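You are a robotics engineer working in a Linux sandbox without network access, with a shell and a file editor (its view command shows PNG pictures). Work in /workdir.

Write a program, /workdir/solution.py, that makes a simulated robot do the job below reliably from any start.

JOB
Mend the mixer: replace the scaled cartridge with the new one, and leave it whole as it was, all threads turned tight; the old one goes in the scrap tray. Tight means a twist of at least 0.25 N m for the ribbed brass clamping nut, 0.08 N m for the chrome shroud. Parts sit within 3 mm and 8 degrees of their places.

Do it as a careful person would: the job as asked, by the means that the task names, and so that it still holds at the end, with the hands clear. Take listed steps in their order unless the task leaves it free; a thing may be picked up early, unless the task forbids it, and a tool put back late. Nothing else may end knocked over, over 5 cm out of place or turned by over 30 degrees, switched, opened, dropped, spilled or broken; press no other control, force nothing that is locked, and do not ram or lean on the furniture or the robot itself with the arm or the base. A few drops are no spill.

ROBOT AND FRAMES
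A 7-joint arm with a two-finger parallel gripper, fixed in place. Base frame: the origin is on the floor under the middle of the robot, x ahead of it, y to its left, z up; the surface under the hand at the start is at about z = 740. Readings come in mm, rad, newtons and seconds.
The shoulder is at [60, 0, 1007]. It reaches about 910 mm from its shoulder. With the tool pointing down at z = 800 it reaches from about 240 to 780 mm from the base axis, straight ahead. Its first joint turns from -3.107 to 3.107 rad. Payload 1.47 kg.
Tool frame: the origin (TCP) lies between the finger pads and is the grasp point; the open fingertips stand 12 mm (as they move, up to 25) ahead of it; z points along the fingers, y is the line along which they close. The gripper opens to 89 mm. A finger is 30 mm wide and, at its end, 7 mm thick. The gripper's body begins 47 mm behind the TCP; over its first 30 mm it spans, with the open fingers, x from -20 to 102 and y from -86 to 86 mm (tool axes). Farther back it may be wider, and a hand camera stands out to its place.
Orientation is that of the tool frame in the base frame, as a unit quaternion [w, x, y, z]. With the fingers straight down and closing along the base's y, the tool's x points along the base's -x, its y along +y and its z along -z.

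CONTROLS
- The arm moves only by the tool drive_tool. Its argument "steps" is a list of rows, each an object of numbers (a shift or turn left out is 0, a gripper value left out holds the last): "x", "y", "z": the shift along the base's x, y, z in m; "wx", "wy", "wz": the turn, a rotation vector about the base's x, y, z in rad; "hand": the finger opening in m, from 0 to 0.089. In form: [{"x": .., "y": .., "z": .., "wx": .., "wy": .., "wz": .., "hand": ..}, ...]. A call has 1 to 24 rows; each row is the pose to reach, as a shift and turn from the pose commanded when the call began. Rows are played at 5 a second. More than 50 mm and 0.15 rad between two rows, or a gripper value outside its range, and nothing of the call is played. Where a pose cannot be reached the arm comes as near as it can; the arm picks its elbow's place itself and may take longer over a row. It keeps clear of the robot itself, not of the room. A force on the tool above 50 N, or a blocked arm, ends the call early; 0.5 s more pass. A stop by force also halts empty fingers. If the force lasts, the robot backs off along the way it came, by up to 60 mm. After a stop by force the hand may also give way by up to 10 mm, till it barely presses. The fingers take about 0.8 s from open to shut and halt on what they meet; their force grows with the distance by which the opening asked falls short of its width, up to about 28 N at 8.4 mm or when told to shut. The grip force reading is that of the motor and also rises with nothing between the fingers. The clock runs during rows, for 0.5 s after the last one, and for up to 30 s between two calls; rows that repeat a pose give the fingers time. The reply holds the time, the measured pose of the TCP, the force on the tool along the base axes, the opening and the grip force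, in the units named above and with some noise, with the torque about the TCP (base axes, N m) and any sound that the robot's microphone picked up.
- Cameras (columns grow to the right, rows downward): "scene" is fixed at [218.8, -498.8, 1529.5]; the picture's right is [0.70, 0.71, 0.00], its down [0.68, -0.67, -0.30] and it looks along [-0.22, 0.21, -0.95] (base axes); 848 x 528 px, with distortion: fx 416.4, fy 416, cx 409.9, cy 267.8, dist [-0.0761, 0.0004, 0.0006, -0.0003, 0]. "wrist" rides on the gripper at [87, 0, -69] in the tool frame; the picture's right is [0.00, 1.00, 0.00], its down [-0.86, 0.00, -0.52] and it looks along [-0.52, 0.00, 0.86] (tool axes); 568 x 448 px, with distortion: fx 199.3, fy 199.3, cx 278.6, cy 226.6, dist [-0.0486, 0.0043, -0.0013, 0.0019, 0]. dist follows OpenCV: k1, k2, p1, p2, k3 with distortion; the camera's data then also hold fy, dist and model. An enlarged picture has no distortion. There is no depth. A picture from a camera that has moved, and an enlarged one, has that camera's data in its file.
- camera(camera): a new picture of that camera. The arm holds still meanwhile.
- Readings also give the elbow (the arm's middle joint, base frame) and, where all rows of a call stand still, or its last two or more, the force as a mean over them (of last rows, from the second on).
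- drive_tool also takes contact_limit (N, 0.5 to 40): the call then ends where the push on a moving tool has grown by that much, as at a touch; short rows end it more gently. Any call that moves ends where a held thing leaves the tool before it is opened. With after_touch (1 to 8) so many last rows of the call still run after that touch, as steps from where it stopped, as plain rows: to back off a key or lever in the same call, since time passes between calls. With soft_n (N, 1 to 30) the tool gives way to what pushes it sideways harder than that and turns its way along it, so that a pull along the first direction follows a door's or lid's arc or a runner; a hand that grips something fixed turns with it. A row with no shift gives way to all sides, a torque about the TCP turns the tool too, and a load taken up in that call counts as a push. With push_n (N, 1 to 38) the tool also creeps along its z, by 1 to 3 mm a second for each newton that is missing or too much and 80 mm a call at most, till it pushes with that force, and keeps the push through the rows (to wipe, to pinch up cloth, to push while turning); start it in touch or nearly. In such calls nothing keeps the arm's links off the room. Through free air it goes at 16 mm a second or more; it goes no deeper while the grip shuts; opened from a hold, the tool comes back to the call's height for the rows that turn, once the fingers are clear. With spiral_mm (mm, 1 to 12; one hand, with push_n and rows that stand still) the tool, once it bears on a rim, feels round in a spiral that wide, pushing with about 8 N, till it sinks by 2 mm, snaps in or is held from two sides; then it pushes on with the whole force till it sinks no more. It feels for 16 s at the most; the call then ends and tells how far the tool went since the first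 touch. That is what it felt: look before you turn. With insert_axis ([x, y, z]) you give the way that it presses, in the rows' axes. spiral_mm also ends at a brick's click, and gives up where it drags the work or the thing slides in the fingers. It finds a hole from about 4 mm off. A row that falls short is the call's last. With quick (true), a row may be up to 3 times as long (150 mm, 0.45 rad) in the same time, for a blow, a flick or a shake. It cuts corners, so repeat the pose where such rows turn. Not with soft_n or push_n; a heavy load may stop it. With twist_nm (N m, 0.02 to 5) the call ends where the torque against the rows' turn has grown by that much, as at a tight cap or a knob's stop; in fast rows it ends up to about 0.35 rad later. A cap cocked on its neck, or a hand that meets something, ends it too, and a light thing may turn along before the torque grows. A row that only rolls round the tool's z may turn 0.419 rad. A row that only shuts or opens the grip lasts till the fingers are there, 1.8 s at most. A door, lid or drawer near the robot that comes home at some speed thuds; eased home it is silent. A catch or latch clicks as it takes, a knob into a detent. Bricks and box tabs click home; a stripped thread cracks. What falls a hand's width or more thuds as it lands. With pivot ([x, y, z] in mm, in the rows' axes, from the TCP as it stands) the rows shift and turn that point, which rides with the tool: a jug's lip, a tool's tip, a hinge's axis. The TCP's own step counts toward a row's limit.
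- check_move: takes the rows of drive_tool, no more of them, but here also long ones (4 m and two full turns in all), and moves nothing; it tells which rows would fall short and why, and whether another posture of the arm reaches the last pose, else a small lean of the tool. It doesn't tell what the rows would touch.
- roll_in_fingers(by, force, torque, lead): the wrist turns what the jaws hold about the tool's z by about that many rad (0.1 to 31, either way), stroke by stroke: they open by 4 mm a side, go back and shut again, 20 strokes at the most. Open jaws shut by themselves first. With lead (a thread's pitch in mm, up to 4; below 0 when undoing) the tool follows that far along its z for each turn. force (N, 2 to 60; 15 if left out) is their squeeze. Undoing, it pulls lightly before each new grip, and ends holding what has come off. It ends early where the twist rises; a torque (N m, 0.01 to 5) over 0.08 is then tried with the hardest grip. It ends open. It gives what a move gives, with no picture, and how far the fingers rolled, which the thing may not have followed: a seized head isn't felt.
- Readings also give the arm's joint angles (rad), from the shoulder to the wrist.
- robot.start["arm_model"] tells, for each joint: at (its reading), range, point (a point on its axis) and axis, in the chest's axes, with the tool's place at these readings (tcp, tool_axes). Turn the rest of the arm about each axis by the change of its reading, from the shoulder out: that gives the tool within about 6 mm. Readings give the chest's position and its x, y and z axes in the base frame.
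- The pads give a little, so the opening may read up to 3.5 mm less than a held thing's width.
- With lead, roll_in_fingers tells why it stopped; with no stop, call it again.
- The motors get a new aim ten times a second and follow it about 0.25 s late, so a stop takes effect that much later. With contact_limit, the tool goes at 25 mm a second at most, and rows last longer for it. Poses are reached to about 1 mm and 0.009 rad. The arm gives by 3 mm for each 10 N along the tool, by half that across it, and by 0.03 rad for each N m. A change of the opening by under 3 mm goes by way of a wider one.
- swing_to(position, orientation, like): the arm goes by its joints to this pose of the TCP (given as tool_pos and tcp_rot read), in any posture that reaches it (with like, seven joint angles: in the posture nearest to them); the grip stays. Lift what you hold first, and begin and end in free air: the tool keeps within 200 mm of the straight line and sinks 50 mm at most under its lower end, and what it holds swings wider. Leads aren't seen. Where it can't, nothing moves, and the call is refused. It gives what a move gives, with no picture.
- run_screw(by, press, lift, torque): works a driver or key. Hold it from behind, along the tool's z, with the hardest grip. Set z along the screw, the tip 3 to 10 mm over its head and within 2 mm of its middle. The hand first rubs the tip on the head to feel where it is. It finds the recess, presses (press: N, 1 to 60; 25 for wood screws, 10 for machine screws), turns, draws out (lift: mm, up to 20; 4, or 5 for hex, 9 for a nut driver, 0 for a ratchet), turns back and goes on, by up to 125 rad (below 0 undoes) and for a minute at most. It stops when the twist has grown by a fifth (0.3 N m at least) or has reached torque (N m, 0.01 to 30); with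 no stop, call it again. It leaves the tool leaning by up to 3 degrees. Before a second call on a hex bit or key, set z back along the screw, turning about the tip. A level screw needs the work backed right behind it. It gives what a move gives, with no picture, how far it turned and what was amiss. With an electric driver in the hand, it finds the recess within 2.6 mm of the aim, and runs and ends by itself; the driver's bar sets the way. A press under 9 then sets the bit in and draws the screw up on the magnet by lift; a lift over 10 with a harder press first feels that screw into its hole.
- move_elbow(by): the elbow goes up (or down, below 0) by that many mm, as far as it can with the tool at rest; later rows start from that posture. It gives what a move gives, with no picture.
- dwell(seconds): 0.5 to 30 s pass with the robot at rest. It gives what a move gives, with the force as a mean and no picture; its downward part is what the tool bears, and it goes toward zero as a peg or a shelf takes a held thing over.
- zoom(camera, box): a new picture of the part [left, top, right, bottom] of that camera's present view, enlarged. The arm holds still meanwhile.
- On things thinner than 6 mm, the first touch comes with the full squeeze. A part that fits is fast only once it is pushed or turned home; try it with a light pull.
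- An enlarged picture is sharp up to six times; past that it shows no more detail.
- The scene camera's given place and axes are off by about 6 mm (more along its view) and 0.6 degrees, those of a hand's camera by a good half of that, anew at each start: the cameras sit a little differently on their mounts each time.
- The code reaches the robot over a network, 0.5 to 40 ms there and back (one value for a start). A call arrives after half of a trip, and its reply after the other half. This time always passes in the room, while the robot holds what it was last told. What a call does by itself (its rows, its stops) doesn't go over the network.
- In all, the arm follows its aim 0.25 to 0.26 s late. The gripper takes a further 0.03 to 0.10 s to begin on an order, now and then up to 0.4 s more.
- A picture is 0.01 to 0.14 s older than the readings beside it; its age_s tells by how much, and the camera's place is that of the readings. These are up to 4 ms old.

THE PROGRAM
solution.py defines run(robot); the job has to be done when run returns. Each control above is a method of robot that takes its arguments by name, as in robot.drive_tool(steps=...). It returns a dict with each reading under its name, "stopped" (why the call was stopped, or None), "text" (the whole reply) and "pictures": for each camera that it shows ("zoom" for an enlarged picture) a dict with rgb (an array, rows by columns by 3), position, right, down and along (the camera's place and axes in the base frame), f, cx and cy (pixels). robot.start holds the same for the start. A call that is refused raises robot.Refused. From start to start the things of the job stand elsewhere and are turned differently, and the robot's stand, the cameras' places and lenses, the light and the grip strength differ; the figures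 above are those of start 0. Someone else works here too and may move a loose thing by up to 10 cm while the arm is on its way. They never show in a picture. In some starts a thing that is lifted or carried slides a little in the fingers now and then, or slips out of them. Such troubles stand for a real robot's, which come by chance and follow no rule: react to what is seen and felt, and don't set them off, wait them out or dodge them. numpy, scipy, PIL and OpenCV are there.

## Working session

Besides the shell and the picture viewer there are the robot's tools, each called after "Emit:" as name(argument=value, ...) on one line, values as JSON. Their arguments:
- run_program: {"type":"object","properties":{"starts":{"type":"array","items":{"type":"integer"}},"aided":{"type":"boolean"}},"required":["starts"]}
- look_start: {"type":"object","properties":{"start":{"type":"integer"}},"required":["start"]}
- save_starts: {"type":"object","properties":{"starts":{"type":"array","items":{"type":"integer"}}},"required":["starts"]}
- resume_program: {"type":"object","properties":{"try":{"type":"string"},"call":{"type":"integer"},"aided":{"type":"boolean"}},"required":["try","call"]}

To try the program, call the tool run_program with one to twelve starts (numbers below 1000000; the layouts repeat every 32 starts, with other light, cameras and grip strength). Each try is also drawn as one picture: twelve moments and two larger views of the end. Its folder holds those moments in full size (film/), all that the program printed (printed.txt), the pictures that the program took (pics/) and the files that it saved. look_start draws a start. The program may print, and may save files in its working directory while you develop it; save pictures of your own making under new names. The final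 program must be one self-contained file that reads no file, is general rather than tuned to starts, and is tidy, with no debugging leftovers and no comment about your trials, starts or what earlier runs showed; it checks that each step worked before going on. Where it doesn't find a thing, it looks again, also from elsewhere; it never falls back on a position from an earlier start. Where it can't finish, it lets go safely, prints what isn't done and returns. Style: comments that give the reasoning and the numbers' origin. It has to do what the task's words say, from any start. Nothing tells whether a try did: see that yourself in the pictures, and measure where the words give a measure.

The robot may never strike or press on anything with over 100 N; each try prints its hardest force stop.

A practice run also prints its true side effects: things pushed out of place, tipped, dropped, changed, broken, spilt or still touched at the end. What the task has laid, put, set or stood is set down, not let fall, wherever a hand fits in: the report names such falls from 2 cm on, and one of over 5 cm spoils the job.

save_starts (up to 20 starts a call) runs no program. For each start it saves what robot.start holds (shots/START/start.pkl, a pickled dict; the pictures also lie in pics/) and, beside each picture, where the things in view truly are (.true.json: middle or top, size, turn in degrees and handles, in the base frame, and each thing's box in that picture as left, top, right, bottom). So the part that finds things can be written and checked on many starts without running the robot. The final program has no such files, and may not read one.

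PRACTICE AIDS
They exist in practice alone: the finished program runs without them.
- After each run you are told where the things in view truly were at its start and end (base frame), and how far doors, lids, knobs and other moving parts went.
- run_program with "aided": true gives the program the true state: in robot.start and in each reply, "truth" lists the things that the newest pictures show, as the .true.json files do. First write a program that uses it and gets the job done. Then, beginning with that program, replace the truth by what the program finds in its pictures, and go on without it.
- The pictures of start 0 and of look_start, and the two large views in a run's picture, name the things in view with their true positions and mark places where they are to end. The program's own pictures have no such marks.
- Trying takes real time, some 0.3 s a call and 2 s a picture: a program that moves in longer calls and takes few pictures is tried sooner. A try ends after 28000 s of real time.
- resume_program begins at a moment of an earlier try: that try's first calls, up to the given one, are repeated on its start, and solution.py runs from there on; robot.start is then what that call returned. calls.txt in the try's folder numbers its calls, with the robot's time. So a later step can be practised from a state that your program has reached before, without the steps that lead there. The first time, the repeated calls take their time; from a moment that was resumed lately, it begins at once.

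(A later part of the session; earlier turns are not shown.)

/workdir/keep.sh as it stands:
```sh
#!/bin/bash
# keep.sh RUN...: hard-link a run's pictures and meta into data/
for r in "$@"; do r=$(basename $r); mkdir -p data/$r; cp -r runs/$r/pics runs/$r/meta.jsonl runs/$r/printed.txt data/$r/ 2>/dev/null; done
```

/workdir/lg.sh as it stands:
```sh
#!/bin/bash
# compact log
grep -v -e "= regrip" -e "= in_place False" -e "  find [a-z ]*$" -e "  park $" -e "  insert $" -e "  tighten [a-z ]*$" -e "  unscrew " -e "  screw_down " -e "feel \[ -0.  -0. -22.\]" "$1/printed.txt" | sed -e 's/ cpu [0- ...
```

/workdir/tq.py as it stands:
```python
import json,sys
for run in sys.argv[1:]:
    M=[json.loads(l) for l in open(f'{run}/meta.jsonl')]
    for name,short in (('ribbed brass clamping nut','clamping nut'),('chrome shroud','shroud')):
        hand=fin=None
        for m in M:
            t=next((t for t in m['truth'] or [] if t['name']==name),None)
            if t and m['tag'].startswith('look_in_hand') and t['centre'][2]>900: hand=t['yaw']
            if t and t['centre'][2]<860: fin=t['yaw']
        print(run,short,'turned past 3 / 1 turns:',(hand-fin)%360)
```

Emit:
run_program(starts=[13,14,15,16,17,18], aided=true)

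```text
start 13: the program ran to its end; ended at 878 s after 380 calls; force stops 0; side effects: none; picture: runs/032_start13/film.png
truly, at the start (base frame, mm): new cartridge middle [113.0, -646.0, 776.0], turned 81.0 degrees; chrome mixer lever middle [279.0, -615.0, 891.0], turned -180.0 degrees; chrome shroud middle [250.0, -615.0, 847.0], turned 180.0 degrees; scrap top [-17.0, -651.0, 744.0], turned -173.0 degrees
truly, at the end (base frame, mm): chrome mixer lever middle [279.0, -615.0, 891.0], turned 180.0 degrees; chrome shroud middle [250.0, -615.0, 847.0], turned -106.0 degrees; scaled cartridge middle [-18.0, -650.0, 780.0], turned -113.0 degrees; scrap top [-17.0, -651.0, 744.0], turned -173.0 degrees; scrap tray middle [-17.0, -651.0, 757.0], turned -173.0 degrees
 1.2] stopped in row 14: the torque grew by th
 759.1 #326      tighten shroud
 760.3 #327        turn -0.04 went -0.02 Tz 0.19 F [ 0.1 -0.6  0.2] 
 761.4 #328        turn -0.04 went -0.04 Tz 0.14 F [-1.5  2.2  0.8] 
 762.5 #329        turn -0.04 went -0.03 Tz 0.12 F [-1.6  2.3  1. ] 
 763.7 #330        turn -0.04 went -0.03 Tz 0.11 F [-0.6 -0.3  0.3] 
 764.9 #331        turn -0.04 went -0.03 Tz 0.22 F [ 0.5 -0.4  0. ] 
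 766.0 #332        turn -0.04 went -0.03 Tz 0.20 F [ 1.7 -1.2  0. ] 
 767.1 #333        turn -0.04 went -0.02 Tz 0.47 F [ 2.9 -1.9 -0.2] 
 767.1 #333      = tighten True cpu 0.0
 770.0 #335  put_on shroud False
 770.0 #335    find shroud
 771.3 #336        swing [-0.92, 0.7, -0.53, 1.25, 0.34, 1.28, 1.98] -> [-1.1, 0.64, -0.25, 1.26, 0.15, 1.25, 2.08] moved 0.9 
 779.1 #340      = look_on_mixer shroud 0.73 [ 250.1 -615.   820. ] yaw -0.2 tilt 0.0 | err [ 0.1 -0.   0.3] ttilt 0 cpu 1.8
 779.1 #340    = in_place True cpu 0.0
 779.1 #340  put_on lever True
 779.1 #340    find lever
 788.7 #345      = look_on_table lever 0.65 [ 251.1 -466.2  740. ] yaw 21.6 tilt 0.0 | err [ 0.7 -0.7  0. ] ttilt 0 dyaw -0.4 cpu 11.0
 788.7 #345    = in_place False cpu 0.0
 807.7 #348    = pick op 43.7 tool [ 250.8 -466.4  765.4] tilt 0 roll 1.60 cpu 0.1
 812.2 #349    insert 
 816.4 #352      = look_in_hand 0.61 grip [-0.3  0.4 26.3] [ 248.2 -616.1  908.5] yaw 0.3 tilt 0.2 | err [-0.2  0.1 -0.5] ttilt 0 dyaw -0.7 cpu 0.6
 831.5 #363      feel [ -0.   -0.  -17.5] -> True went [ 0.2  0.1 -0.2] F [ 1.1 -0.3  0.1]
 834.8 #364      rest {'push_n': 10, 'spiral_mm': 3} went [  0.1   0.5 -12.8] F [0.1 1.5 3.8] stopped in row 3: it sank and bears again, or is held from two sides; the comman | clock: 834.8
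 835.9 #365      rest {'push_n': 15} went [ 0.1 -0.2 -0.1] F [-1.5  5.2  9.3]  | clock: 835.9
 835.9 #365    = insert [ 250.  -614.7  875.4] yaw -0.2 tilt 0.7 | err [-0.4  0.4 -0.7] ttilt 1 dyaw -0.2 cpu 0.7
 838.9 #367  put_on lever False
 838.9 #367    find lever
 846.1 #371      = look_on_mixer lever 0.67 [ 250.2 -614.9  875.8] yaw -0.5 tilt 0.6 | err [-0.4 -0.1  1.1] ttilt 3 dyaw -0.5 cpu 4.0
 846.1 #371    = in_place True cpu 0.0
 846.1 #371  scrap scaled cartridge True
 846.1 #371    find scaled cartridge
 861.9 #377      = look_on_table scaled cartridge 0.74 [ -17.5 -650.   744.6] yaw 155.5 tilt 0.8 | err [-0.3  0.6  0.1] ttilt 0 dyaw -1.5 cpu 7.7
 874.0 #379    = find_tray [ -17.4 -651.1] true [-17.0, -651.0, 744.0] cpu 1.2
The mixer is mended.
 877.7 #380  end

start 14: the program ran to its end; ended at 884 s after 372 calls; force stops 0; side effects: none; picture: runs/032_start14/film.png
truly, at the start (base frame, mm): new cartridge middle [497.0, 267.0, 776.0], turned 23.0 degrees; chrome mixer lever middle [565.0, 429.0, 891.0], turned -90.0 degrees; chrome shroud middle [565.0, 400.0, 847.0], turned -90.0 degrees; scrap top [645.0, 158.0, 744.0], turned -99.0 degrees
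truly, at the end (base frame, mm): chrome mixer lever middle [564.0, 429.0, 891.0], turned -89.0 degrees; chrome shroud middle [565.0, 400.0, 847.0], turned 63.0 degrees; scaled cartridge middle [643.0, 161.0, 780.0], turned 157.0 degrees; scrap top [645.0, 158.0, 744.0], turned -99.0 degrees; scrap tray middle [645.0, 158.0, 757.0], turned -99.0 degrees
.50 went -2.32 Tz 0.01 F [1.4 1.1 2.9] 
 762.6 #318      turn -2.50 went -1.68 Tz -0.13 F [ 0.7 -0.3  0.7] stopped in row 14: the torque grew by th
 762.6 #318      tighten shroud
 763.8 #319        turn -0.04 went -0.03 Tz 0.12 F [ 0.4 -0.1  0.3] 
 764.9 #320        turn -0.04 went -0.04 Tz 0.14 F [ 0.1  0.2 -0. ] 
 766.0 #321        turn -0.04 went -0.03 Tz 0.16 F [-0.  -0.1 -0.3] 
 767.2 #322        turn -0.04 went -0.04 Tz 0.16 F [ 0.3 -0.3  0.1] 
 768.3 #323        turn -0.04 went -0.03 Tz 0.19 F [-2.6 -1.7  0.7] 
 769.4 #324        turn -0.04 went -0.04 Tz 0.25 F [0.1 0.8 0. ] 
 770.6 #325        turn -0.04 went -0.03 Tz 0.28 F [-0.9  0.4  0.6] 
 770.6 #325      = tighten True cpu 0.0
 773.4 #327  put_on shroud False
 773.4 #327    find shroud
 774.6 #328        swing [1.23, 0.87, -0.98, 1.2, 0.69, 1.41, 1.98] -> [1.1, 0.75, -0.69, 1.22, 0.46, 1.32, 2.08] moved 0.6 
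 775.7 #329        swing [1.1, 0.75, -0.69, 1.22, 0.46, 1.32, 2.08] -> [0.9, 0.68, -0.35, 1.22, 0.22, 1.29, 2.2] moved 0.7 
 783.7 #333      = look_on_mixer shroud 0.70 [564.8 400.2 819.7] yaw 90.1 tilt 0.0 | err [-0.2  0.2  0. ] ttilt 0 cpu 2.0
 783.7 #333    = in_place True cpu 0.0
 783.7 #333  put_on lever True
 783.7 #333    find lever
 793.4 #338      = look_on_table lever 0.66 [416.5 400.4 740. ] yaw 138.5 tilt 0.0 | err [0.1 0.4 0. ] ttilt 0 dyaw 0.5 cpu 10.9
 793.4 #338    = in_place False cpu 0.0
 819.4 #345    = pick op 43.5 tool [416.2 401.1 766.6] tilt 0 roll -1.37 cpu 0.2
 824.0 #346    insert 
 828.3 #349      = look_in_hand 0.62 grip [-0.6 -0.2 28. ] [565.1 399.6 909.2] yaw 89.7 tilt 0.1 | err [ 0.2 -0.7 -0.8] ttilt 0 dyaw -0.3 cpu 0.5
 839.6 #356      feel [ -0.  -0. -16.] -> True went [ -0.4   0.  -12. ] F [-0.7 -1.2  0.1]
 840.7 #357      rest {'push_n': 15} went [ 0.2  0.1 -0.1] F [-3.8 -5.8  9.4]  | clock: 840.7
 840.7 #357    = insert [564.6 400.2 874.9] yaw 89.7 tilt 0.4 | err [-0.3 -0.1 -1.1] ttilt 0 dyaw -0.3 cpu 0.6
 844.5 #359  put_on lever False
 844.5 #359    find lever
 850.1 #363      = look_on_mixer lever 0.71 [564.7 399.7 875.3] yaw 91.6 tilt 0.3 | err [-0.1 -0.8  0.5] ttilt 3 dyaw 0.6 cpu 4.7
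 850.1 #363    = in_place True cpu 0.0
 850.1 #363  scrap scaled cartridge True
 850.1 #363    find scaled cartridge
 867.8 #369      = look_on_table scaled cartridge 0.71 [642.4 159.7 744.7] yaw 66.8 tilt 0.5 | err [0.3 0.1 0.2] ttilt 0 dyaw -0.2 cpu 8.2
 880.3 #371    = find_tray [645.8 157.2] true [645.0, 158.0, 744.0] cpu 1.3
The mixer is mended.
 884.0 #372  end

start 15: the program ran to its end; ended at 1028 s after 500 calls; force stops 0; side effects: none; picture: runs/032_start15/film.png
truly, at the start (base frame, mm): new cartridge middle [618.0, -380.0, 776.0], turned 149.0 degrees; chrome mixer lever middle [668.0, -202.0, 891.0], turned -135.0 degrees; chrome shroud middle [647.0, -223.0, 847.0], turned -135.0 degrees; scrap top [457.0, -332.0, 744.0], turned -107.0 degrees; scrap tray middle [457.0, -332.0, 757.0], turned -107.0 degrees
truly, at the end (base frame, mm): chrome mixer lever middle [668.0, -202.0, 891.0], turned -134.0 degrees; chrome shroud middle [647.0, -223.0, 847.0], turned -70.0 degrees; scaled cartridge middle [457.0, -332.0, 780.0], turned 116.0 degrees; scrap top [457.0, -332.0, 744.0], turned -107.0 degrees; scrap tray middle [457.0, -332.0, 757.0], turned -107.0 degrees
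 #441    = in_place True cpu 0.0
 872.4 #441  put_on lever True
 872.4 #441    find lever
 882.1 #446      = look_on_table lever 0.67 [ 533.7 -121.5  740. ] yaw 70.2 tilt 0.0 | err [0.4 0.4 0. ] ttilt 0 dyaw 0.2 cpu 8.1
 882.1 #446    = in_place False cpu 0.0
 902.1 #450    = pick op 43.6 tool [ 530.9 -128.8  769.6] tilt 20 roll -1.90 cpu 0.1
 906.6 #452    = look_in_hand 0.54 grip [-2.9 -0.1 30.8] [ 533.8 -121.2  827.9] yaw 70.6 tilt 0.2 | err [-0.7  0.8 -0.1] ttilt 0 dyaw 0.6 cpu 0.5
 906.6 #452    park 
 912.9 #454        swing [-0.3, 0.33, 0.21, 1.93, -0.09, 0.89, 0.05] -> [-0.16, 0.32, 0.04, 1.93, -0.02, 0.88, 0.01] moved 0.3 
 920.9 #457        feel [ -0.  -0. -22.] -> True went [  0.1   0.  -11.8] F [ 0.5 -0.6  0.6]
 923.9 #459      = set_down [589.5 -59.4 769.9] tilt 20 J [-0.16, 0.2, 0.04, 2.29, -0.02, 0.3, 0.02] cpu 0.1
 923.9 #459  put_on lever False
 923.9 #459    find lever
 932.8 #464      = look_on_table lever 0.62 [597.8 -61.8 740. ] yaw -5.4 tilt 0.0 | err [0.3 0.4 0. ] ttilt 0 dyaw 1.6 cpu 10.5
 932.8 #464    = in_place False cpu 0.0
 952.6 #468    = pick op 43.6 tool [595.4 -61.7 767.1] tilt 5 roll -0.01 cpu 0.1
 957.2 #469    insert 
 961.5 #472      = look_in_hand 0.51 grip [-0.  -0.1 27.1] [ 645.7 -223.3  910.8] yaw 44.3 tilt 0.3 | err [0.2 0.7 0.6] ttilt 0 dyaw 0.3 cpu 0.4
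 973.6 #481      feel [-0. -0. -8.] -> True went [ 0.2  0.6 -5.6] F [ 0.6  0.2 -0.4]
 981.7 #482      rest {'push_n': 10, 'spiral_mm': 3} went [  0.    0.7 -13.3] F [-0.6  0.5  5.3] stopped in row 3: it sank and bears again, or is held from two sides; the comman | clock: 981.7
 982.8 #483      rest {'push_n': 15} went [ 0.4 -0.2 -0.1] F [-4.5  1.5  9.6]  | clock: 982.8
 982.8 #483    = insert [ 648.6 -221.9  876.2] yaw 45.4 tilt 1.7 | err [1.2 0.5 0.7] ttilt 2 dyaw 0.4 cpu 0.5
 985.6 #485  put_on lever False
 985.6 #485    find lever
 991.8 #489      = look_on_mixer lever 0.72 [ 647.3 -222.6  875.5] yaw 44.7 tilt 1.3 | err [-0.7 -0.7  1.2] ttilt 3 dyaw -1.3 cpu 3.6
 991.8 #489    = in_place True cpu 0.0
 991.8 #489  scrap scaled cartridge True
 991.8 #489    find scaled cartridge
 999.8 #491        swing [-0.12, 0.24, -0.63, 1.92, 0.17, 1.03, 1.88] -> [-0.35, 0.21, -0.37, 1.92, 0.09, 1.02, 1.93] moved 0.1 
1010.3 #497      = look_on_table scaled cartridge 0.66 [ 455.7 -331.9  744.2] yaw 24.6 tilt 0.6 | err [ 0.3  0.5 -0.3] ttilt 0 dyaw -1.4 cpu 10.4
1024.9 #499    = find_tray [ 457.9 -330.8] true [457.0, -332.0, 744.0] cpu 1.6
The mixer is mended.
1028.4 #500  end

start 16: the program ran to its end; ended at 864 s after 375 calls; force stops 0; side effects: none; picture: runs/032_start16/film.png
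truly, at the start (base frame, mm): new cartridge middle [183.0, -437.0, 776.0], turned -68.0 degrees; chrome mixer lever middle [329.0, -515.0, 891.0], turned -180.0 degrees; chrome shroud middle [300.0, -515.0, 847.0], turned 180.0 degrees; scrap top [-3.0, -485.0, 744.0], turned -145.0 degrees
truly, at the end (base frame, mm): chrome mixer lever middle [329.0, -516.0, 891.0], turned 179.0 degrees; chrome shroud middle [300.0, -515.0, 847.0], turned -27.0 degrees; scaled cartridge middle [-5.0, -485.0, 780.0], turned 56.0 degrees; scrap top [-3.0, -485.0, 744.0], turned -145.0 degrees; scrap tray middle [-3.0, -485.0, 757.0], turned -145.0 degrees
02 F [ 0.1 -0.4  0. ] 
 734.6 #321      turn -2.50 went -1.64 Tz -0.12 F [-0.7 -0.3  0.6] stopped in row 13: the torque grew by th
 734.6 #321      tighten shroud
 735.7 #322        turn -0.04 went -0.02 Tz 0.14 F [ 0.  -0.3 -0.1] 
 737.6 #323        turn -0.04 went -0.03 Tz 0.12 F [ 0.2 -0.8  0.2] 
 738.8 #324        turn -0.04 went -0.03 Tz 0.15 F [ 0.1 -0.4  0.4] 
 739.9 #325        turn -0.04 went -0.04 Tz 0.15 F [-0.4 -0.1  0.1] 
 741.0 #326        turn -0.04 went -0.03 Tz 0.11 F [-0.2  0.   0.2] 
 742.1 #327        turn -0.04 went -0.02 Tz 0.64 F [-0.5 -0.2  0.1] 
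 742.1 #327      = tighten True cpu 0.0
 745.8 #329  put_on shroud False
 745.8 #329    find shroud
 746.9 #330        swing [-0.61, 0.42, -0.63, 1.68, 0.28, 1.12, 1.9] -> [-0.86, 0.37, -0.32, 1.69, 0.13, 1.1, 2.0] moved 0.5 
 754.5 #334      = look_on_mixer shroud 0.73 [ 300.  -515.1  820.1] yaw 0.3 tilt 0.0 | err [-0.  -0.1  0.5] ttilt 0 cpu 2.1
 754.5 #334    = in_place True cpu 0.0
 754.5 #334  put_on lever True
 754.5 #334    find lever
 764.3 #339      = look_on_table lever 0.67 [ 297.4 -366.3  740. ] yaw 32.3 tilt 0.0 | err [-0.5 -1.   0. ] ttilt 0 dyaw 0.3 cpu 11.2
 764.3 #339    = in_place False cpu 0.0
 786.4 #344    = pick op 43.0 tool [ 297.1 -365.8  766.2] tilt 0 roll 1.58 cpu 0.2
 791.0 #345    insert 
 795.1 #348      = look_in_hand 0.53 grip [ 0.   0.2 27.2] [ 300.3 -512.8  908.6] yaw 0.6 tilt 0.3 | err [-1.   0.4 -0.5] ttilt 0 dyaw 0.6 cpu 0.5
 808.9 #358      feel [-0. -0. -8.] -> True went [-0.8 -0.2 -7.3] F [-0.3 -0.5 -1.7]
 816.7 #359      rest {'push_n': 10, 'spiral_mm': 3} went [ -0.3   0.7 -12.2] F [0.3 0.7 5.8] stopped in row 3: it sank and bears again, or is held from two sides; the comman | clock: 816.7
 817.8 #360      rest {'push_n': 15} went [ 0.2 -0.4 -0.1] F [-2.5  5.  10.3]  | clock: 817.8
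 817.8 #360    = insert [ 299.8 -515.3  875. ] yaw -0.5 tilt 1.5 | err [-0.8 -0.1 -0.6] ttilt 2 dyaw 0.5 cpu 0.7
 821.1 #362  put_on lever False
 821.1 #362    find lever
 828.8 #366      = look_on_mixer lever 0.59 [ 299.6 -515.5  876. ] yaw 0.2 tilt 0.9 | err [-0.5  0.6  0.6] ttilt 3 dyaw 1.2 cpu 4.5
 828.8 #366    = in_place True cpu 0.0
 828.8 #366  scrap scaled cartridge True
 828.8 #366    find scaled cartridge
 845.5 #372      = look_on_table scaled cartridge 0.68 [  -6.1 -484.1  744.3] yaw -33.5 tilt 0.5 | err [ 0.2 -0.2 -0.2] ttilt 0 dyaw 0.5 cpu 9.7
 859.6 #374    = find_tray [  -2.7 -485. ] true [-3.0, -485.0, 744.0] cpu 1.7
The mixer is mended.
 863.6 #375  end

start 17: the program ran to its end; ended at 903 s after 388 calls; force stops 0; side effects: none; picture: runs/032_start17/film.png
truly, at the start (base frame, mm): new cartridge middle [578.0, 194.0, 776.0], turned -59.0 degrees; chrome mixer lever middle [615.0, 329.0, 891.0], turned -90.0 degrees; chrome shroud middle [615.0, 300.0, 847.0], turned -90.0 degrees; scrap top [696.0, 67.0, 744.0], turned 67.0 degrees
truly, at the end (base frame, mm): chrome mixer lever middle [616.0, 330.0, 891.0], turned -91.0 degrees; chrome shroud middle [615.0, 300.0, 847.0], turned 116.0 degrees; scaled cartridge middle [695.0, 65.0, 780.0], turned -22.0 degrees; scrap top [696.0, 67.0, 744.0], turned 67.0 degrees; scrap tray middle [696.0, 67.0, 757.0], turned 67.0 degrees
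 = regrip op 53.5 F [0.4 0.1 0.2] cpu 0.0
 762.6 #327      turn -2.50 went -2.33 Tz -0.01 F [4.2 1.8 0.3] 
 767.0 #328      turn -2.50 went -2.33 Tz 0.02 F [ 0.5 -0.1  2.5] 
 775.8 #333      = regrip op 53.1 F [0.1 0.4 0.1] cpu 0.0
 780.1 #334      turn -2.50 went -2.33 Tz -0.01 F [2.8 2.3 1.5] 
 783.3 #335      turn -2.50 went -1.65 Tz -0.10 F [1.1 1.1 0. ] stopped in row 14: the torque grew by th
 783.3 #335      tighten shroud
 784.4 #336        turn -0.04 went -0.03 Tz 0.10 F [0.1 0.4 0.3] 
 785.5 #337        turn -0.04 went -0.03 Tz 0.14 F [0.1 0.3 0.1] 
 786.6 #338        turn -0.04 went -0.04 Tz 0.14 F [ 0.   0.1 -0.1] 
 787.7 #339        turn -0.04 went -0.03 Tz 0.16 F [-0.1 -0.   0.2] 
 788.8 #340        turn -0.04 went -0.03 Tz 0.35 F [ 0.2 -0.1  0.2] 
 788.8 #340      = tighten True cpu 0.0
 791.7 #342  put_on shroud False
 791.7 #342    find shroud
 799.0 #346      = look_on_mixer shroud 0.72 [615.1 299.9 820.1] yaw 90.2 tilt 0.0 | err [ 0.1 -0.1  0.4] ttilt 0 cpu 1.9
 799.0 #346    = in_place True cpu 0.0
 799.0 #346  put_on lever True
 799.0 #346    find lever
 808.3 #351      = look_on_table lever 0.64 [480.7 276.1 740. ] yaw 138.6 tilt 0.0 | err [ 0.3 -0.9  0. ] ttilt 0 dyaw 2.6 cpu 10.8
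 808.3 #351    = in_place False cpu 0.0
 836.2 #359    = pick op 43.7 tool [480.7 276.  765.7] tilt 0 roll -1.75 cpu 0.2
 840.7 #360    insert 
 845.0 #363      = look_in_hand 0.59 grip [ 0.1 -0.  27.1] [614.8 300.9 908.4] yaw 88.9 tilt 0.3 | err [ 0.3 -0.5 -1.5] ttilt 0 dyaw -0.1 cpu 0.4
 857.1 #371      feel [ -0.   -0.  -16.4] -> True went [  0.3   0.2 -12.4] F [-1.1  0.1 -0.1]
 858.2 #372      rest {'push_n': 15} went [ 0.2  0.1 -0.1] F [-3.5 -1.8  8.9]  | clock: 858.2
 858.2 #372    = insert [615.4 300.  874.9] yaw 90.0 tilt 0.2 | err [ 0.3 -0.4 -1. ] ttilt 0 dyaw -0.0 cpu 0.5
 861.5 #374  put_on lever False
 861.5 #374    find lever
 867.2 #378      = look_on_mixer lever 0.66 [614.8 300.5 875.7] yaw 88.2 tilt 1.0 | err [-0.3 -1.2  1.2] ttilt 3 dyaw -0.8 cpu 4.6
 867.2 #378    = in_place True cpu 0.0
 867.2 #378  scrap scaled cartridge True
 867.2 #378    find scaled cartridge
 876.5 #381        swing [0.49, 0.76, -0.56, 1.37, 0.42, 1.13, 1.77] -> [0.31, 0.7, -0.29, 1.38, 0.21, 1.09, 1.88] moved 0.6 
 885.6 #385      = look_on_table scaled cartridge 0.70 [696.1  66.  744.5] yaw -111.2 tilt 0.6 | err [ 0.4 -0.1  0. ] ttilt 0 dyaw 0.8 cpu 9.0
 899.0 #387    = find_tray [695.9  66.1] true [696.0, 67.0, 744.0] cpu 1.6
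The mixer is mended.
 902.9 #388  end

start 18: the program ran to its end; ended at 927 s after 395 calls; force stops 0; side effects: none; picture: runs/032_start18/film.png
truly, at the start (base frame, mm): new cartridge middle [158.0, -515.0, 776.0], turned -144.0 degrees; chrome mixer lever middle [329.0, -515.0, 891.0], turned -180.0 degrees; chrome shroud middle [300.0, -515.0, 847.0], turned 180.0 degrees; scrap top [96.0, -648.0, 744.0], turned -64.0 degrees; scrap tray middle [96.0, -648.0, 757.0], turned -64.0 degrees
truly, at the end (base frame, mm): chrome mixer lever middle [329.0, -515.0, 891.0], turned -180.0 degrees; chrome shroud middle [300.0, -515.0, 847.0], turned -20.0 degrees; scaled cartridge middle [96.0, -646.0, 780.0], turned -111.0 degrees; scrap top [96.0, -648.0, 744.0], turned -64.0 degrees; scrap tray middle [96.0, -648.0, 757.0], turned -64.0 degrees
0. ] ttilt 0 dyaw -12.6 cpu 9.2
 788.0 #332        swing [-1.11, 1.05, -0.47, 0.81, 0.41, 1.34, 0.75] -> [-1.23, 1.01, -0.16, 0.82, 0.14, 1.31, 0.85] moved 0.9 
 798.4 #338      = look_on_table lever 0.64 [ 327.4 -313.6  740. ] yaw 39.6 tilt 0.0 | err [ 0.5 -0.4 -0. ] ttilt 0 dyaw 0.6 cpu 11.4
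 798.4 #338    = in_place False cpu 0.0
 820.0 #343    = pick op 43.5 tool [ 327.  -313.1  765.7] tilt 0 roll -1.55 cpu 0.1
 824.5 #344    insert 
 829.2 #347      = look_in_hand 0.58 grip [ 0.1  0.2 26.5] [ 300.9 -515.   908.8] yaw -0.5 tilt 0.1 | err [ 0.6 -0.3 -0.3] ttilt 0 dyaw -0.5 cpu 0.5
 840.4 #354      feel [ -0.   -0.  -17.1] -> True went [  0.2  -0.5 -12.5] F [ 1.2 -0.1  0.6]
 841.5 #355      rest {'push_n': 15} went [ 0.2 -0.6 -0.2] F [-0.5  3.1  9.4]  | clock: 841.5
 841.5 #355    = insert [ 300.4 -515.9  875.4] yaw 0.1 tilt 0.2 | err [ 0.1 -0.8 -0.7] ttilt 0 dyaw 0.1 cpu 0.6
 844.5 #357  put_on lever False
 844.5 #357    find lever
 850.5 #361      = look_on_mixer lever 0.67 [ 299.2 -515.8  877.6] yaw -0.8 tilt 0.3 | err [-1.1 -1.2  2.5] ttilt 3 dyaw -0.8 cpu 3.9
 850.5 #361    = in_place False cpu 0.0
 855.4 #362      swing [-0.75, 0.38, -0.46, 1.65, 0.18, 1.16, 0.78] -> [-1.01, 0.35, -0.15, 1.65, 0.05, 1.15, 0.86] moved 0.2 
 862.1 #365    = pick op 43.4 tool [ 299.2 -515.4  903.9] tilt 0 roll 1.92 cpu 0.1
 864.5 #366    insert 
 865.6 #368      = look_in_hand 0.50 grip [ 0.1  0.6 29.5] [ 300.5 -513.9  907. ] yaw -0.3 tilt 0.4 | err [-1.9 -0.1 -0.1] ttilt 3 dyaw -1.3 cpu 0.6
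 878.7 #377      feel [ -0.   -0.  -16.7] -> True went [-0.4 -0.2 -9.5] F [-1.4  0.2 -0.7]
 879.8 #378      rest {'push_n': 15} went [-0.1 -0.1 -3.9] F [-3.3  6.   7.7]  | clock: 879.8
 879.8 #378    = insert [ 299.4 -514.9  874.3] yaw -0.4 tilt 0.2 | err [-1.  -0.2 -0.7] ttilt 2 dyaw -0.4 cpu 0.6
 883.1 #380  put_on lever False
 883.1 #380    find lever
 890.5 #384      = look_on_mixer lever 0.69 [ 299.5 -516.   876.8] yaw -0.7 tilt 1.0 | err [-1.2 -1.4  2.3] ttilt 3 dyaw -0.7 cpu 4.6
 890.5 #384    = in_place True cpu 0.0
 890.5 #384  scrap scaled cartridge True
 890.5 #384    find scaled cartridge
 908.1 #391      = look_on_table scaled cartridge 0.73 [  96.5 -646.5  744.7] yaw 158.4 tilt 0.4 | err [-0.7 -0.1  0.2] ttilt 0 dyaw -0.6 cpu 9.1
 917.9 #392      swing [-1.07, 0.84, -0.69, 1.31, 0.54, 1.18, 1.72] -> [-1.24, 0.76, -0.41, 1.32, 0.31, 1.12, 1.83] moved 0.3 
 922.5 #394    = find_tray [  96. -647.] true [96.0, -648.0, 744.0] cpu 1.6
The mixer is mended.
 926.5 #395  end
```

```bash
cd /workdir && ./keep.sh runs/032_* && for r in data/032_*; do echo $r $(python3 tq.py $r | tr '\n' ' '); done; grep -h -e SLIP -e REFUSED -e "^[a-z ]*: " -e TEXT -e SHORT runs/032_*/printed.txt | cut -c1-220; grep -h "look_on_mixer lever" runs/0{25,28,32}_*/printed.txt | cut -c1-170
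```

```text
data/032_start13 data/032_start13 clamping nut turned past 3 / 1 turns: 11.0 data/032_start13 shroud turned past 3 / 1 turns: 181.0
data/032_start14 data/032_start14 clamping nut turned past 3 / 1 turns: 12.0 data/032_start14 shroud turned past 3 / 1 turns: 181.0
data/032_start15 data/032_start15 clamping nut turned past 3 / 1 turns: 12.0 data/032_start15 shroud turned past 3 / 1 turns: 180.0
data/032_start16 data/032_start16 clamping nut turned past 3 / 1 turns: 15.0 data/032_start16 shroud turned past 3 / 1 turns: 181.0
data/032_start17 data/032_start17 clamping nut turned past 3 / 1 turns: 11.0 data/032_start17 shroud turned past 3 / 1 turns: 181.0
data/032_start18 data/032_start18 clamping nut turned past 3 / 1 turns: 15.0 data/032_start18 shroud turned past 3 / 1 turns: 182.0
lever: something is in the way on the table
 563.1 #304    SLIP clamping nut from [ 412.8 -130.   771.1] at [ 413.2 -130.   832.5] the part slipped out of the fingers
clamping nut: the part slipped out of the fingers
  64.8 #24         feel SHORT [ -2.   -0.7 -77.3] went [ -3.8   0.3 -79.8] | clock: 64.8 / tool_pos: [298.2, -363.9, 775.2] / tcp_rot: [0.001, 0.959, 0.285, 0.001] / ft_force: [-0.3, -0.7, -1.4] / mean force: [-0.08, -0.
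 259.0 #114        feel SHORT [  1.3  -0.8 -72.9] went [  2.5  -1.2 -69.9] | clock: 259.0 / tool_pos: [460.9, -324.3, 780.7] / tcp_rot: [-0.002, 0.903, 0.43, 0.001] / ft_force: [-0.5, -0.1, -1.0] / mean force: [-0.13, 0.
  72.3 #25         SLIP lever from [614.6 301.3 936.9] at [464.2 299.2 936.5] the part slipped out of the fingers
  72.3 #25         TEXT ['heard: thud'] from [614.6 301.3 936.9] at [464.2 299.2 936.5]
lever: the part slipped out of the fingers
 868.0 #394      = look_on_mixer lever 0.66 [ 249.9 -515.2  875.3] yaw -0.9 tilt 1.1 | err [-0.8 -0.6  0.9] ttilt 3 dyaw -0.9 cpu 4.3
 778.8 #345      = look_on_mixer lever 0.64 [565.  299.7 875.2] yaw 86.5 tilt 0.4 | err [ 0.7 -0.6  0. ] ttilt 3 dyaw -2.5 cpu 4.3
 956.8 #417      = look_on_mixer lever 0.67 [ 400.4 -514.8  875.2] yaw -0.9 tilt 1.5 | err [-1.4 -0.2  0.9] ttilt 3 dyaw -1.9 cpu 3.5
 803.1 #344      = look_on_mixer lever 0.61 [ 349.5 -514.8  875.6] yaw -3.6 tilt 0.3 | err [-0.8 -0.5  0.5] ttilt 3 dyaw -2.6 cpu 3.8
 833.3 #363      = look_on_mixer lever 0.64 [614.5 349.7 875.4] yaw 87.6 tilt 0.3 | err [ 0.8 -0.7  0.3] ttilt 3 dyaw -2.4 cpu 3.8
 850.8 #378      = look_on_mixer lever 0.67 [ 541.1 -328.4  876.3] yaw 43.6 tilt 0.5 | err [ 0.7 -0.8  1.6] ttilt 3 dyaw -1.4 cpu 3.8
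 847.6 #373      = look_on_mixer lever 0.67 [564.3 350.6 875.1] yaw 89.7 tilt 1.0 | err [-0.5 -1.1  0.6] ttilt 3 dyaw -1.3 cpu 4.1
 846.1 #371      = look_on_mixer lever 0.67 [ 250.2 -614.9  875.8] yaw -0.5 tilt 0.6 | err [-0.4 -0.1  1.1] ttilt 3 dyaw -0.5 cpu 4.0
 850.1 #363      = look_on_mixer lever 0.71 [564.7 399.7 875.3] yaw 91.6 tilt 0.3 | err [-0.1 -0.8  0.5] ttilt 3 dyaw 0.6 cpu 4.7
 991.8 #489      = look_on_mixer lever 0.72 [ 647.3 -222.6  875.5] yaw 44.7 tilt 1.3 | err [-0.7 -0.7  1.2] ttilt 3 dyaw -1.3 cpu 3.6
 828.8 #366      = look_on_mixer lever 0.59 [ 299.6 -515.5  876. ] yaw 0.2 tilt 0.9 | err [-0.5  0.6  0.6] ttilt 3 dyaw 1.2 cpu 4.5
 867.2 #378      = look_on_mixer lever 0.66 [614.8 300.5 875.7] yaw 88.2 tilt 1.0 | err [-0.3 -1.2  1.2] ttilt 3 dyaw -0.8 cpu 4.6
 850.5 #361      = look_on_mixer lever 0.67 [ 299.2 -515.8  877.6] yaw -0.8 tilt 0.3 | err [-1.1 -1.2  2.5] ttilt 3 dyaw -0.8 cpu 3.9
 890.5 #384      = look_on_mixer lever 0.69 [ 299.5 -516.   876.8] yaw -0.7 tilt 1.0 | err [-1.2 -1.4  2.3] ttilt 3 dyaw -0.7 cpu 4.6
```

```bash
cd /workdir && ./lg.sh runs/032_start18 200 | grep -v " turn -\?[0-9]" | grep -v "Tz:" | tail -50; cat t47.py t19.py | head -80
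```

```text
 574.7 #241 put_on stop ring True
 582.2 #245 = look_on_table stop ring 0.85 [419.5 -405.9 740.] yaw 16.5 tilt 0.0 | err [-0.5 0.1 0.5] ttilt 0
 597.7 #251 = pick op 33.2 tool [419.9 -406.1 766.] tilt 0 roll -1.40
 606.5 #255 = look_in_hand 0.69 grip [-0.1 -0.2 25.] [300.6 -514.4 912.1] yaw 0.3 tilt 0.2 | err [-0.4 -0.4 0.6] ttilt 0
 618.7 #263 feel [-0. -0. -9.4] -> True went [-0.1 -0.2 -4.8] F [-0.2 0.1 0.2]
 618.7 #263 = insert [300.7 -514.7 863.6] yaw -0.2 tilt 0.2 | err [-0.3 0.3 1.1] ttilt 0
 621.4 #265 put_on stop ring False
 627.9 #269 = look_on_mixer stop ring 0.74 [300.6 -515.1 863.2] yaw -0.2 tilt 0.0 | err [-0.4 -0.1 0.7] ttilt 0
 627.9 #269 = in_place True
 627.9 #269 put_on shroud True
 636.9 #274 = look_on_table shroud 0.81 [180. -384.4 740.] yaw -133.9 tilt 0.0 | err [0. 0.6 0.4] ttilt 0
 650.4 #278 = pick op 53.8 tool [180. -384.6 780.1] tilt 0 roll -0.59
 662.0 #282 = look_in_hand 0.77 grip [-0. 0.1 40.4] [298.8 -516.6 908.1] yaw -0.2 tilt 0.3 | err [-0.2 -0.8 -0.5] ttilt 0
 675.2 #288 feel [-0. -0. -42.5] -> True went [0.2 -0.2 -36.] F [0.2 -0.2 1.1]
 675.2 #288 = insert [300.2 -514.8 822.5] yaw -0.2 tilt 0.2 | err [0.2 0.1 -0.1] ttilt 0
 711.3 #306 = tighten True
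 714.1 #308 put_on shroud False
 715.2 #309 swing [-0.3, 0.6, -1.06, 1.66, 0.55, 1.22, 1.99] -> [-0.51, 0.46, -0.76, 1.68, 0.34, 1.14, 2.12] moved 0.4 
 716.3 #310 swing [-0.51, 0.46, -0.76, 1.68, 0.34, 1.14, 2.12] -> [-0.75, 0.39, -0.45, 1.68, 0.18, 1.11, 2.22] moved 0.6 
 717.3 #311 swing [-0.75, 0.39, -0.45, 1.68, 0.18, 1.11, 2.22] -> [-1.0, 0.36, -0.16, 1.69, 0.06, 1.1, 2.3] moved 0.3 
 725.2 #315 = look_on_mixer shroud 0.74 [300. -515. 820.1] yaw -0.2 tilt 0.0 | err [-0. -0. 0.5] ttilt 0
 725.2 #315 = in_place True
 725.2 #315 put_on lever True
 734.6 #320 = look_on_table lever 0.33 [345.7 -350.8 761.3] yaw 44.3 tilt 72.0 | err [6.9 -24.7 6.7] ttilt 0 dyaw 5.3
 758.5 #326 = candidates [array([281., -818.]), array([328., -318.])]
 777.9 #331 = look_on_table lever 0.04 [301.1 -844.2 740.] yaw 26.4 tilt 0.0 | err [-22.3 -536.5 0.] ttilt 0 dyaw -12.6
 788.0 #332 swing [-1.11, 1.05, -0.47, 0.81, 0.41, 1.34, 0.75] -> [-1.23, 1.01, -0.16, 0.82, 0.14, 1.31, 0.85] moved 0.9 
 798.4 #338 = look_on_table lever 0.64 [327.4 -313.6 740.] yaw 39.6 tilt 0.0 | err [0.5 -0.4 -0.] ttilt 0 dyaw 0.6
 820.0 #343 = pick op 43.5 tool [327. -313.1 765.7] tilt 0 roll -1.55
 829.2 #347 = look_in_hand 0.58 grip [0.1 0.2 26.5] [300.9 -515. 908.8] yaw -0.5 tilt 0.1 | err [0.6 -0.3 -0.3] ttilt 0 dyaw -0.5
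 840.4 #354 feel [-0. -0. -17.1] -> True went [0.2 -0.5 -12.5] F [1.2 -0.1 0.6]
 841.5 #355 rest {'push_n': 15} went [0.2 -0.6 -0.2] F [-0.5 3.1 9.4] | clock: 841.5
 841.5 #355 = insert [300.4 -515.9 875.4] yaw 0.1 tilt 0.2 | err [0.1 -0.8 -0.7] ttilt 0 dyaw 0.1
 844.5 #357 put_on lever False
 850.5 #361 = look_on_mixer lever 0.67 [299.2 -515.8 877.6] yaw -0.8 tilt 0.3 | err [-1.1 -1.2 2.5] ttilt 3 dyaw -0.8
 855.4 #362 swing [-0.75, 0.38, -0.46, 1.65, 0.18, 1.16, 0.78] -> [-1.01, 0.35, -0.15, 1.65, 0.05, 1.15, 0.86] moved 0.2 
 862.1 #365 = pick op 43.4 tool [299.2 -515.4 903.9] tilt 0 roll 1.92
 865.6 #368 = look_in_hand 0.50 grip [0.1 0.6 29.5] [300.5 -513.9 907.] yaw -0.3 tilt 0.4 | err [-1.9 -0.1 -0.1] ttilt 3 dyaw -1.3
 878.7 #377 feel [-0. -0. -16.7] -> True went [-0.4 -0.2 -9.5] F [-1.4 0.2 -0.7]
 879.8 #378 rest {'push_n': 15} went [-0.1 -0.1 -3.9] F [-3.3 6. 7.7] | clock: 879.8
 879.8 #378 = insert [299.4 -514.9 874.3] yaw -0.4 tilt 0.2 | err [-1. -0.2 -0.7] ttilt 2 dyaw -0.4
 883.1 #380 put_on lever False
 890.5 #384 = look_on_mixer lever 0.69 [299.5 -516. 876.8] yaw -0.7 tilt 1.0 | err [-1.2 -1.4 2.3] ttilt 3 dyaw -0.7
 890.5 #384 = in_place True
 890.5 #384 scrap scaled cartridge True
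 908.1 #391 = look_on_table scaled cartridge 0.73 [96.5 -646.5 744.7] yaw 158.4 tilt 0.4 | err [-0.7 -0.1 0.2] ttilt 0 dyaw -0.6
 917.9 #392 swing [-1.07, 0.84, -0.69, 1.31, 0.54, 1.18, 1.72] -> [-1.24, 0.76, -0.41, 1.32, 0.31, 1.12, 1.83] moved 0.3 
 922.5 #394 = find_tray [96. -647.] true [96.0, -648.0, 744.0]
The mixer is mended.
 926.5 #395 end
from t44 import *
run=sys.argv[1]; b,f,mount=setup(run)
V=views(run,mount,sel=lambda i,fn,m:'zoom' in fn and m['tag'].startswith('look_on'))
seen=[]
for g in groups(V):
    kind,name=g[0].meta['tag'].split(' ',1); part=next(p for p in b.parts if p.name==name); xy=g[-1].tool.xy
    t=g[-1].truth.get(NAMES[name]); c=np.array(t['centre'],float) if t else np.zeros(3)
    if len(sys.argv)>2 and name not in sys.argv[2:]: continue
    if length(xy-SHOULDER)>690 and length(xy-c[:2])>100: continue
    if sum(n==name and length(xy-p)<8 for n,p in seen)>=1: continue
    seen.append((name,xy)); from_truth(b,g[-1].truth)
    for q in b.parts:
        tq=g[-1].truth.get(NAMES[q.name])
        if tq and tq.get('tilt',0)>5: q.pose=None
    f.close_views=lambda *a:g; t0=time.time()
    s,p=f.look_on_table(part,xy) if 'table' in kind else f.look_on_mixer(part)
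    mid={'lever':[28.6,0,16],'scaled cartridge':[1.5,0,35.5],'new cartridge':[1.5,0,35.5]}.get(name,part.shape.middle)
    print(g[-1].meta['n'],kind[8:],name,f'{s:.2f} tilt {math.degrees(math.acos(np.clip(p.axes[2,2],-1,1))):.0f} true {t and t.get("tilt")} err',(p.place(np.array(mid,float))-c).round(1),f'{time.time()-t0:.0f}s',flush=True)
from dv import *
import time
NAMES={'lever':'chrome mixer lever','shroud':'chrome shroud','clamping nut':'ribbed brass clamping nut','stop ring':'red stop ring','slip washer':'white slip washer','scaled cartridge':'scaled cartridge','new cartridge':'new cartridge'}
class A: pass
def setup(run):
    V0=views(run,sel=lambda i,f,m:0<i<11); P=true_mixer(V0[0]); p,mount,off=calib([v for v in V0 if v.zoomed],P,[v for v in V0 if not v.zoomed])
    W=[v for v in V0 if not v.zoomed]
    for v in W: v.remount(mount)
    b=Bench(); b.mixer=Pose.upright(p[:2],740,p[2]); f=Finder(Pilot(A(),b)); f.grey=Map(W[0],p[:2],200,6,740).grey
    f.note_board(W); f.note_tray(W,p[:2],450)
    return b,f,mount
def from_truth(b,T):
    for q in b.parts:
        t=T.get(NAMES[q.name])
        if not t: q.pose=b.seat(q); continue
        c=np.array(t['centre'],float); yaw=math.radians(t['yaw'])
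        if q is b.lever: q.pose=Pose.upright(c[:2]+28.6*unit(yaw),c[2]-16,yaw+math.pi)
        else: q.pose=Pose.upright(c[:2],c[2]-q.shape.middle[2],yaw)
if __name__=='__main__':
  run=sys.argv[1]; b,f,mount=setup(run)
  V=views(run,mount,sel=lambda i,fn,m:m['tag'].startswith('find ') and 'wrist' in fn)
  print(len(V))
  for k in range(0,len(V),3):
    W=V[k:k+3]; T=W[-1].truth; mid=np.mean([v.tool.xy for v in W],0); from_truth(b,T)
    print('station',mid,W[0].meta['n'])
    for q in b.parts:
        if q.pose.z>790 or (len(sys.argv)>2 and q.name not in sys.argv[2:]): continue
        true=q.middle[:2] if q is not b.lever else np.array(T[NAMES[q.name]]['centre'][:2]); t0=time.time()
        f.candidates(q,W,mid); fits=sorted(f.dbg,key=lambda x:-x[0])
        print(f'  {q.name:17s} d={length(true-mid):4.0f}',' '.join(f"{s:.2f}{'*' if p is not None and length(p.place(q.shape.middle)[:2]-q.middle[:2])<20 else ''}" for s,p in fits),f'{time.time()-t0:.0f}s')
```

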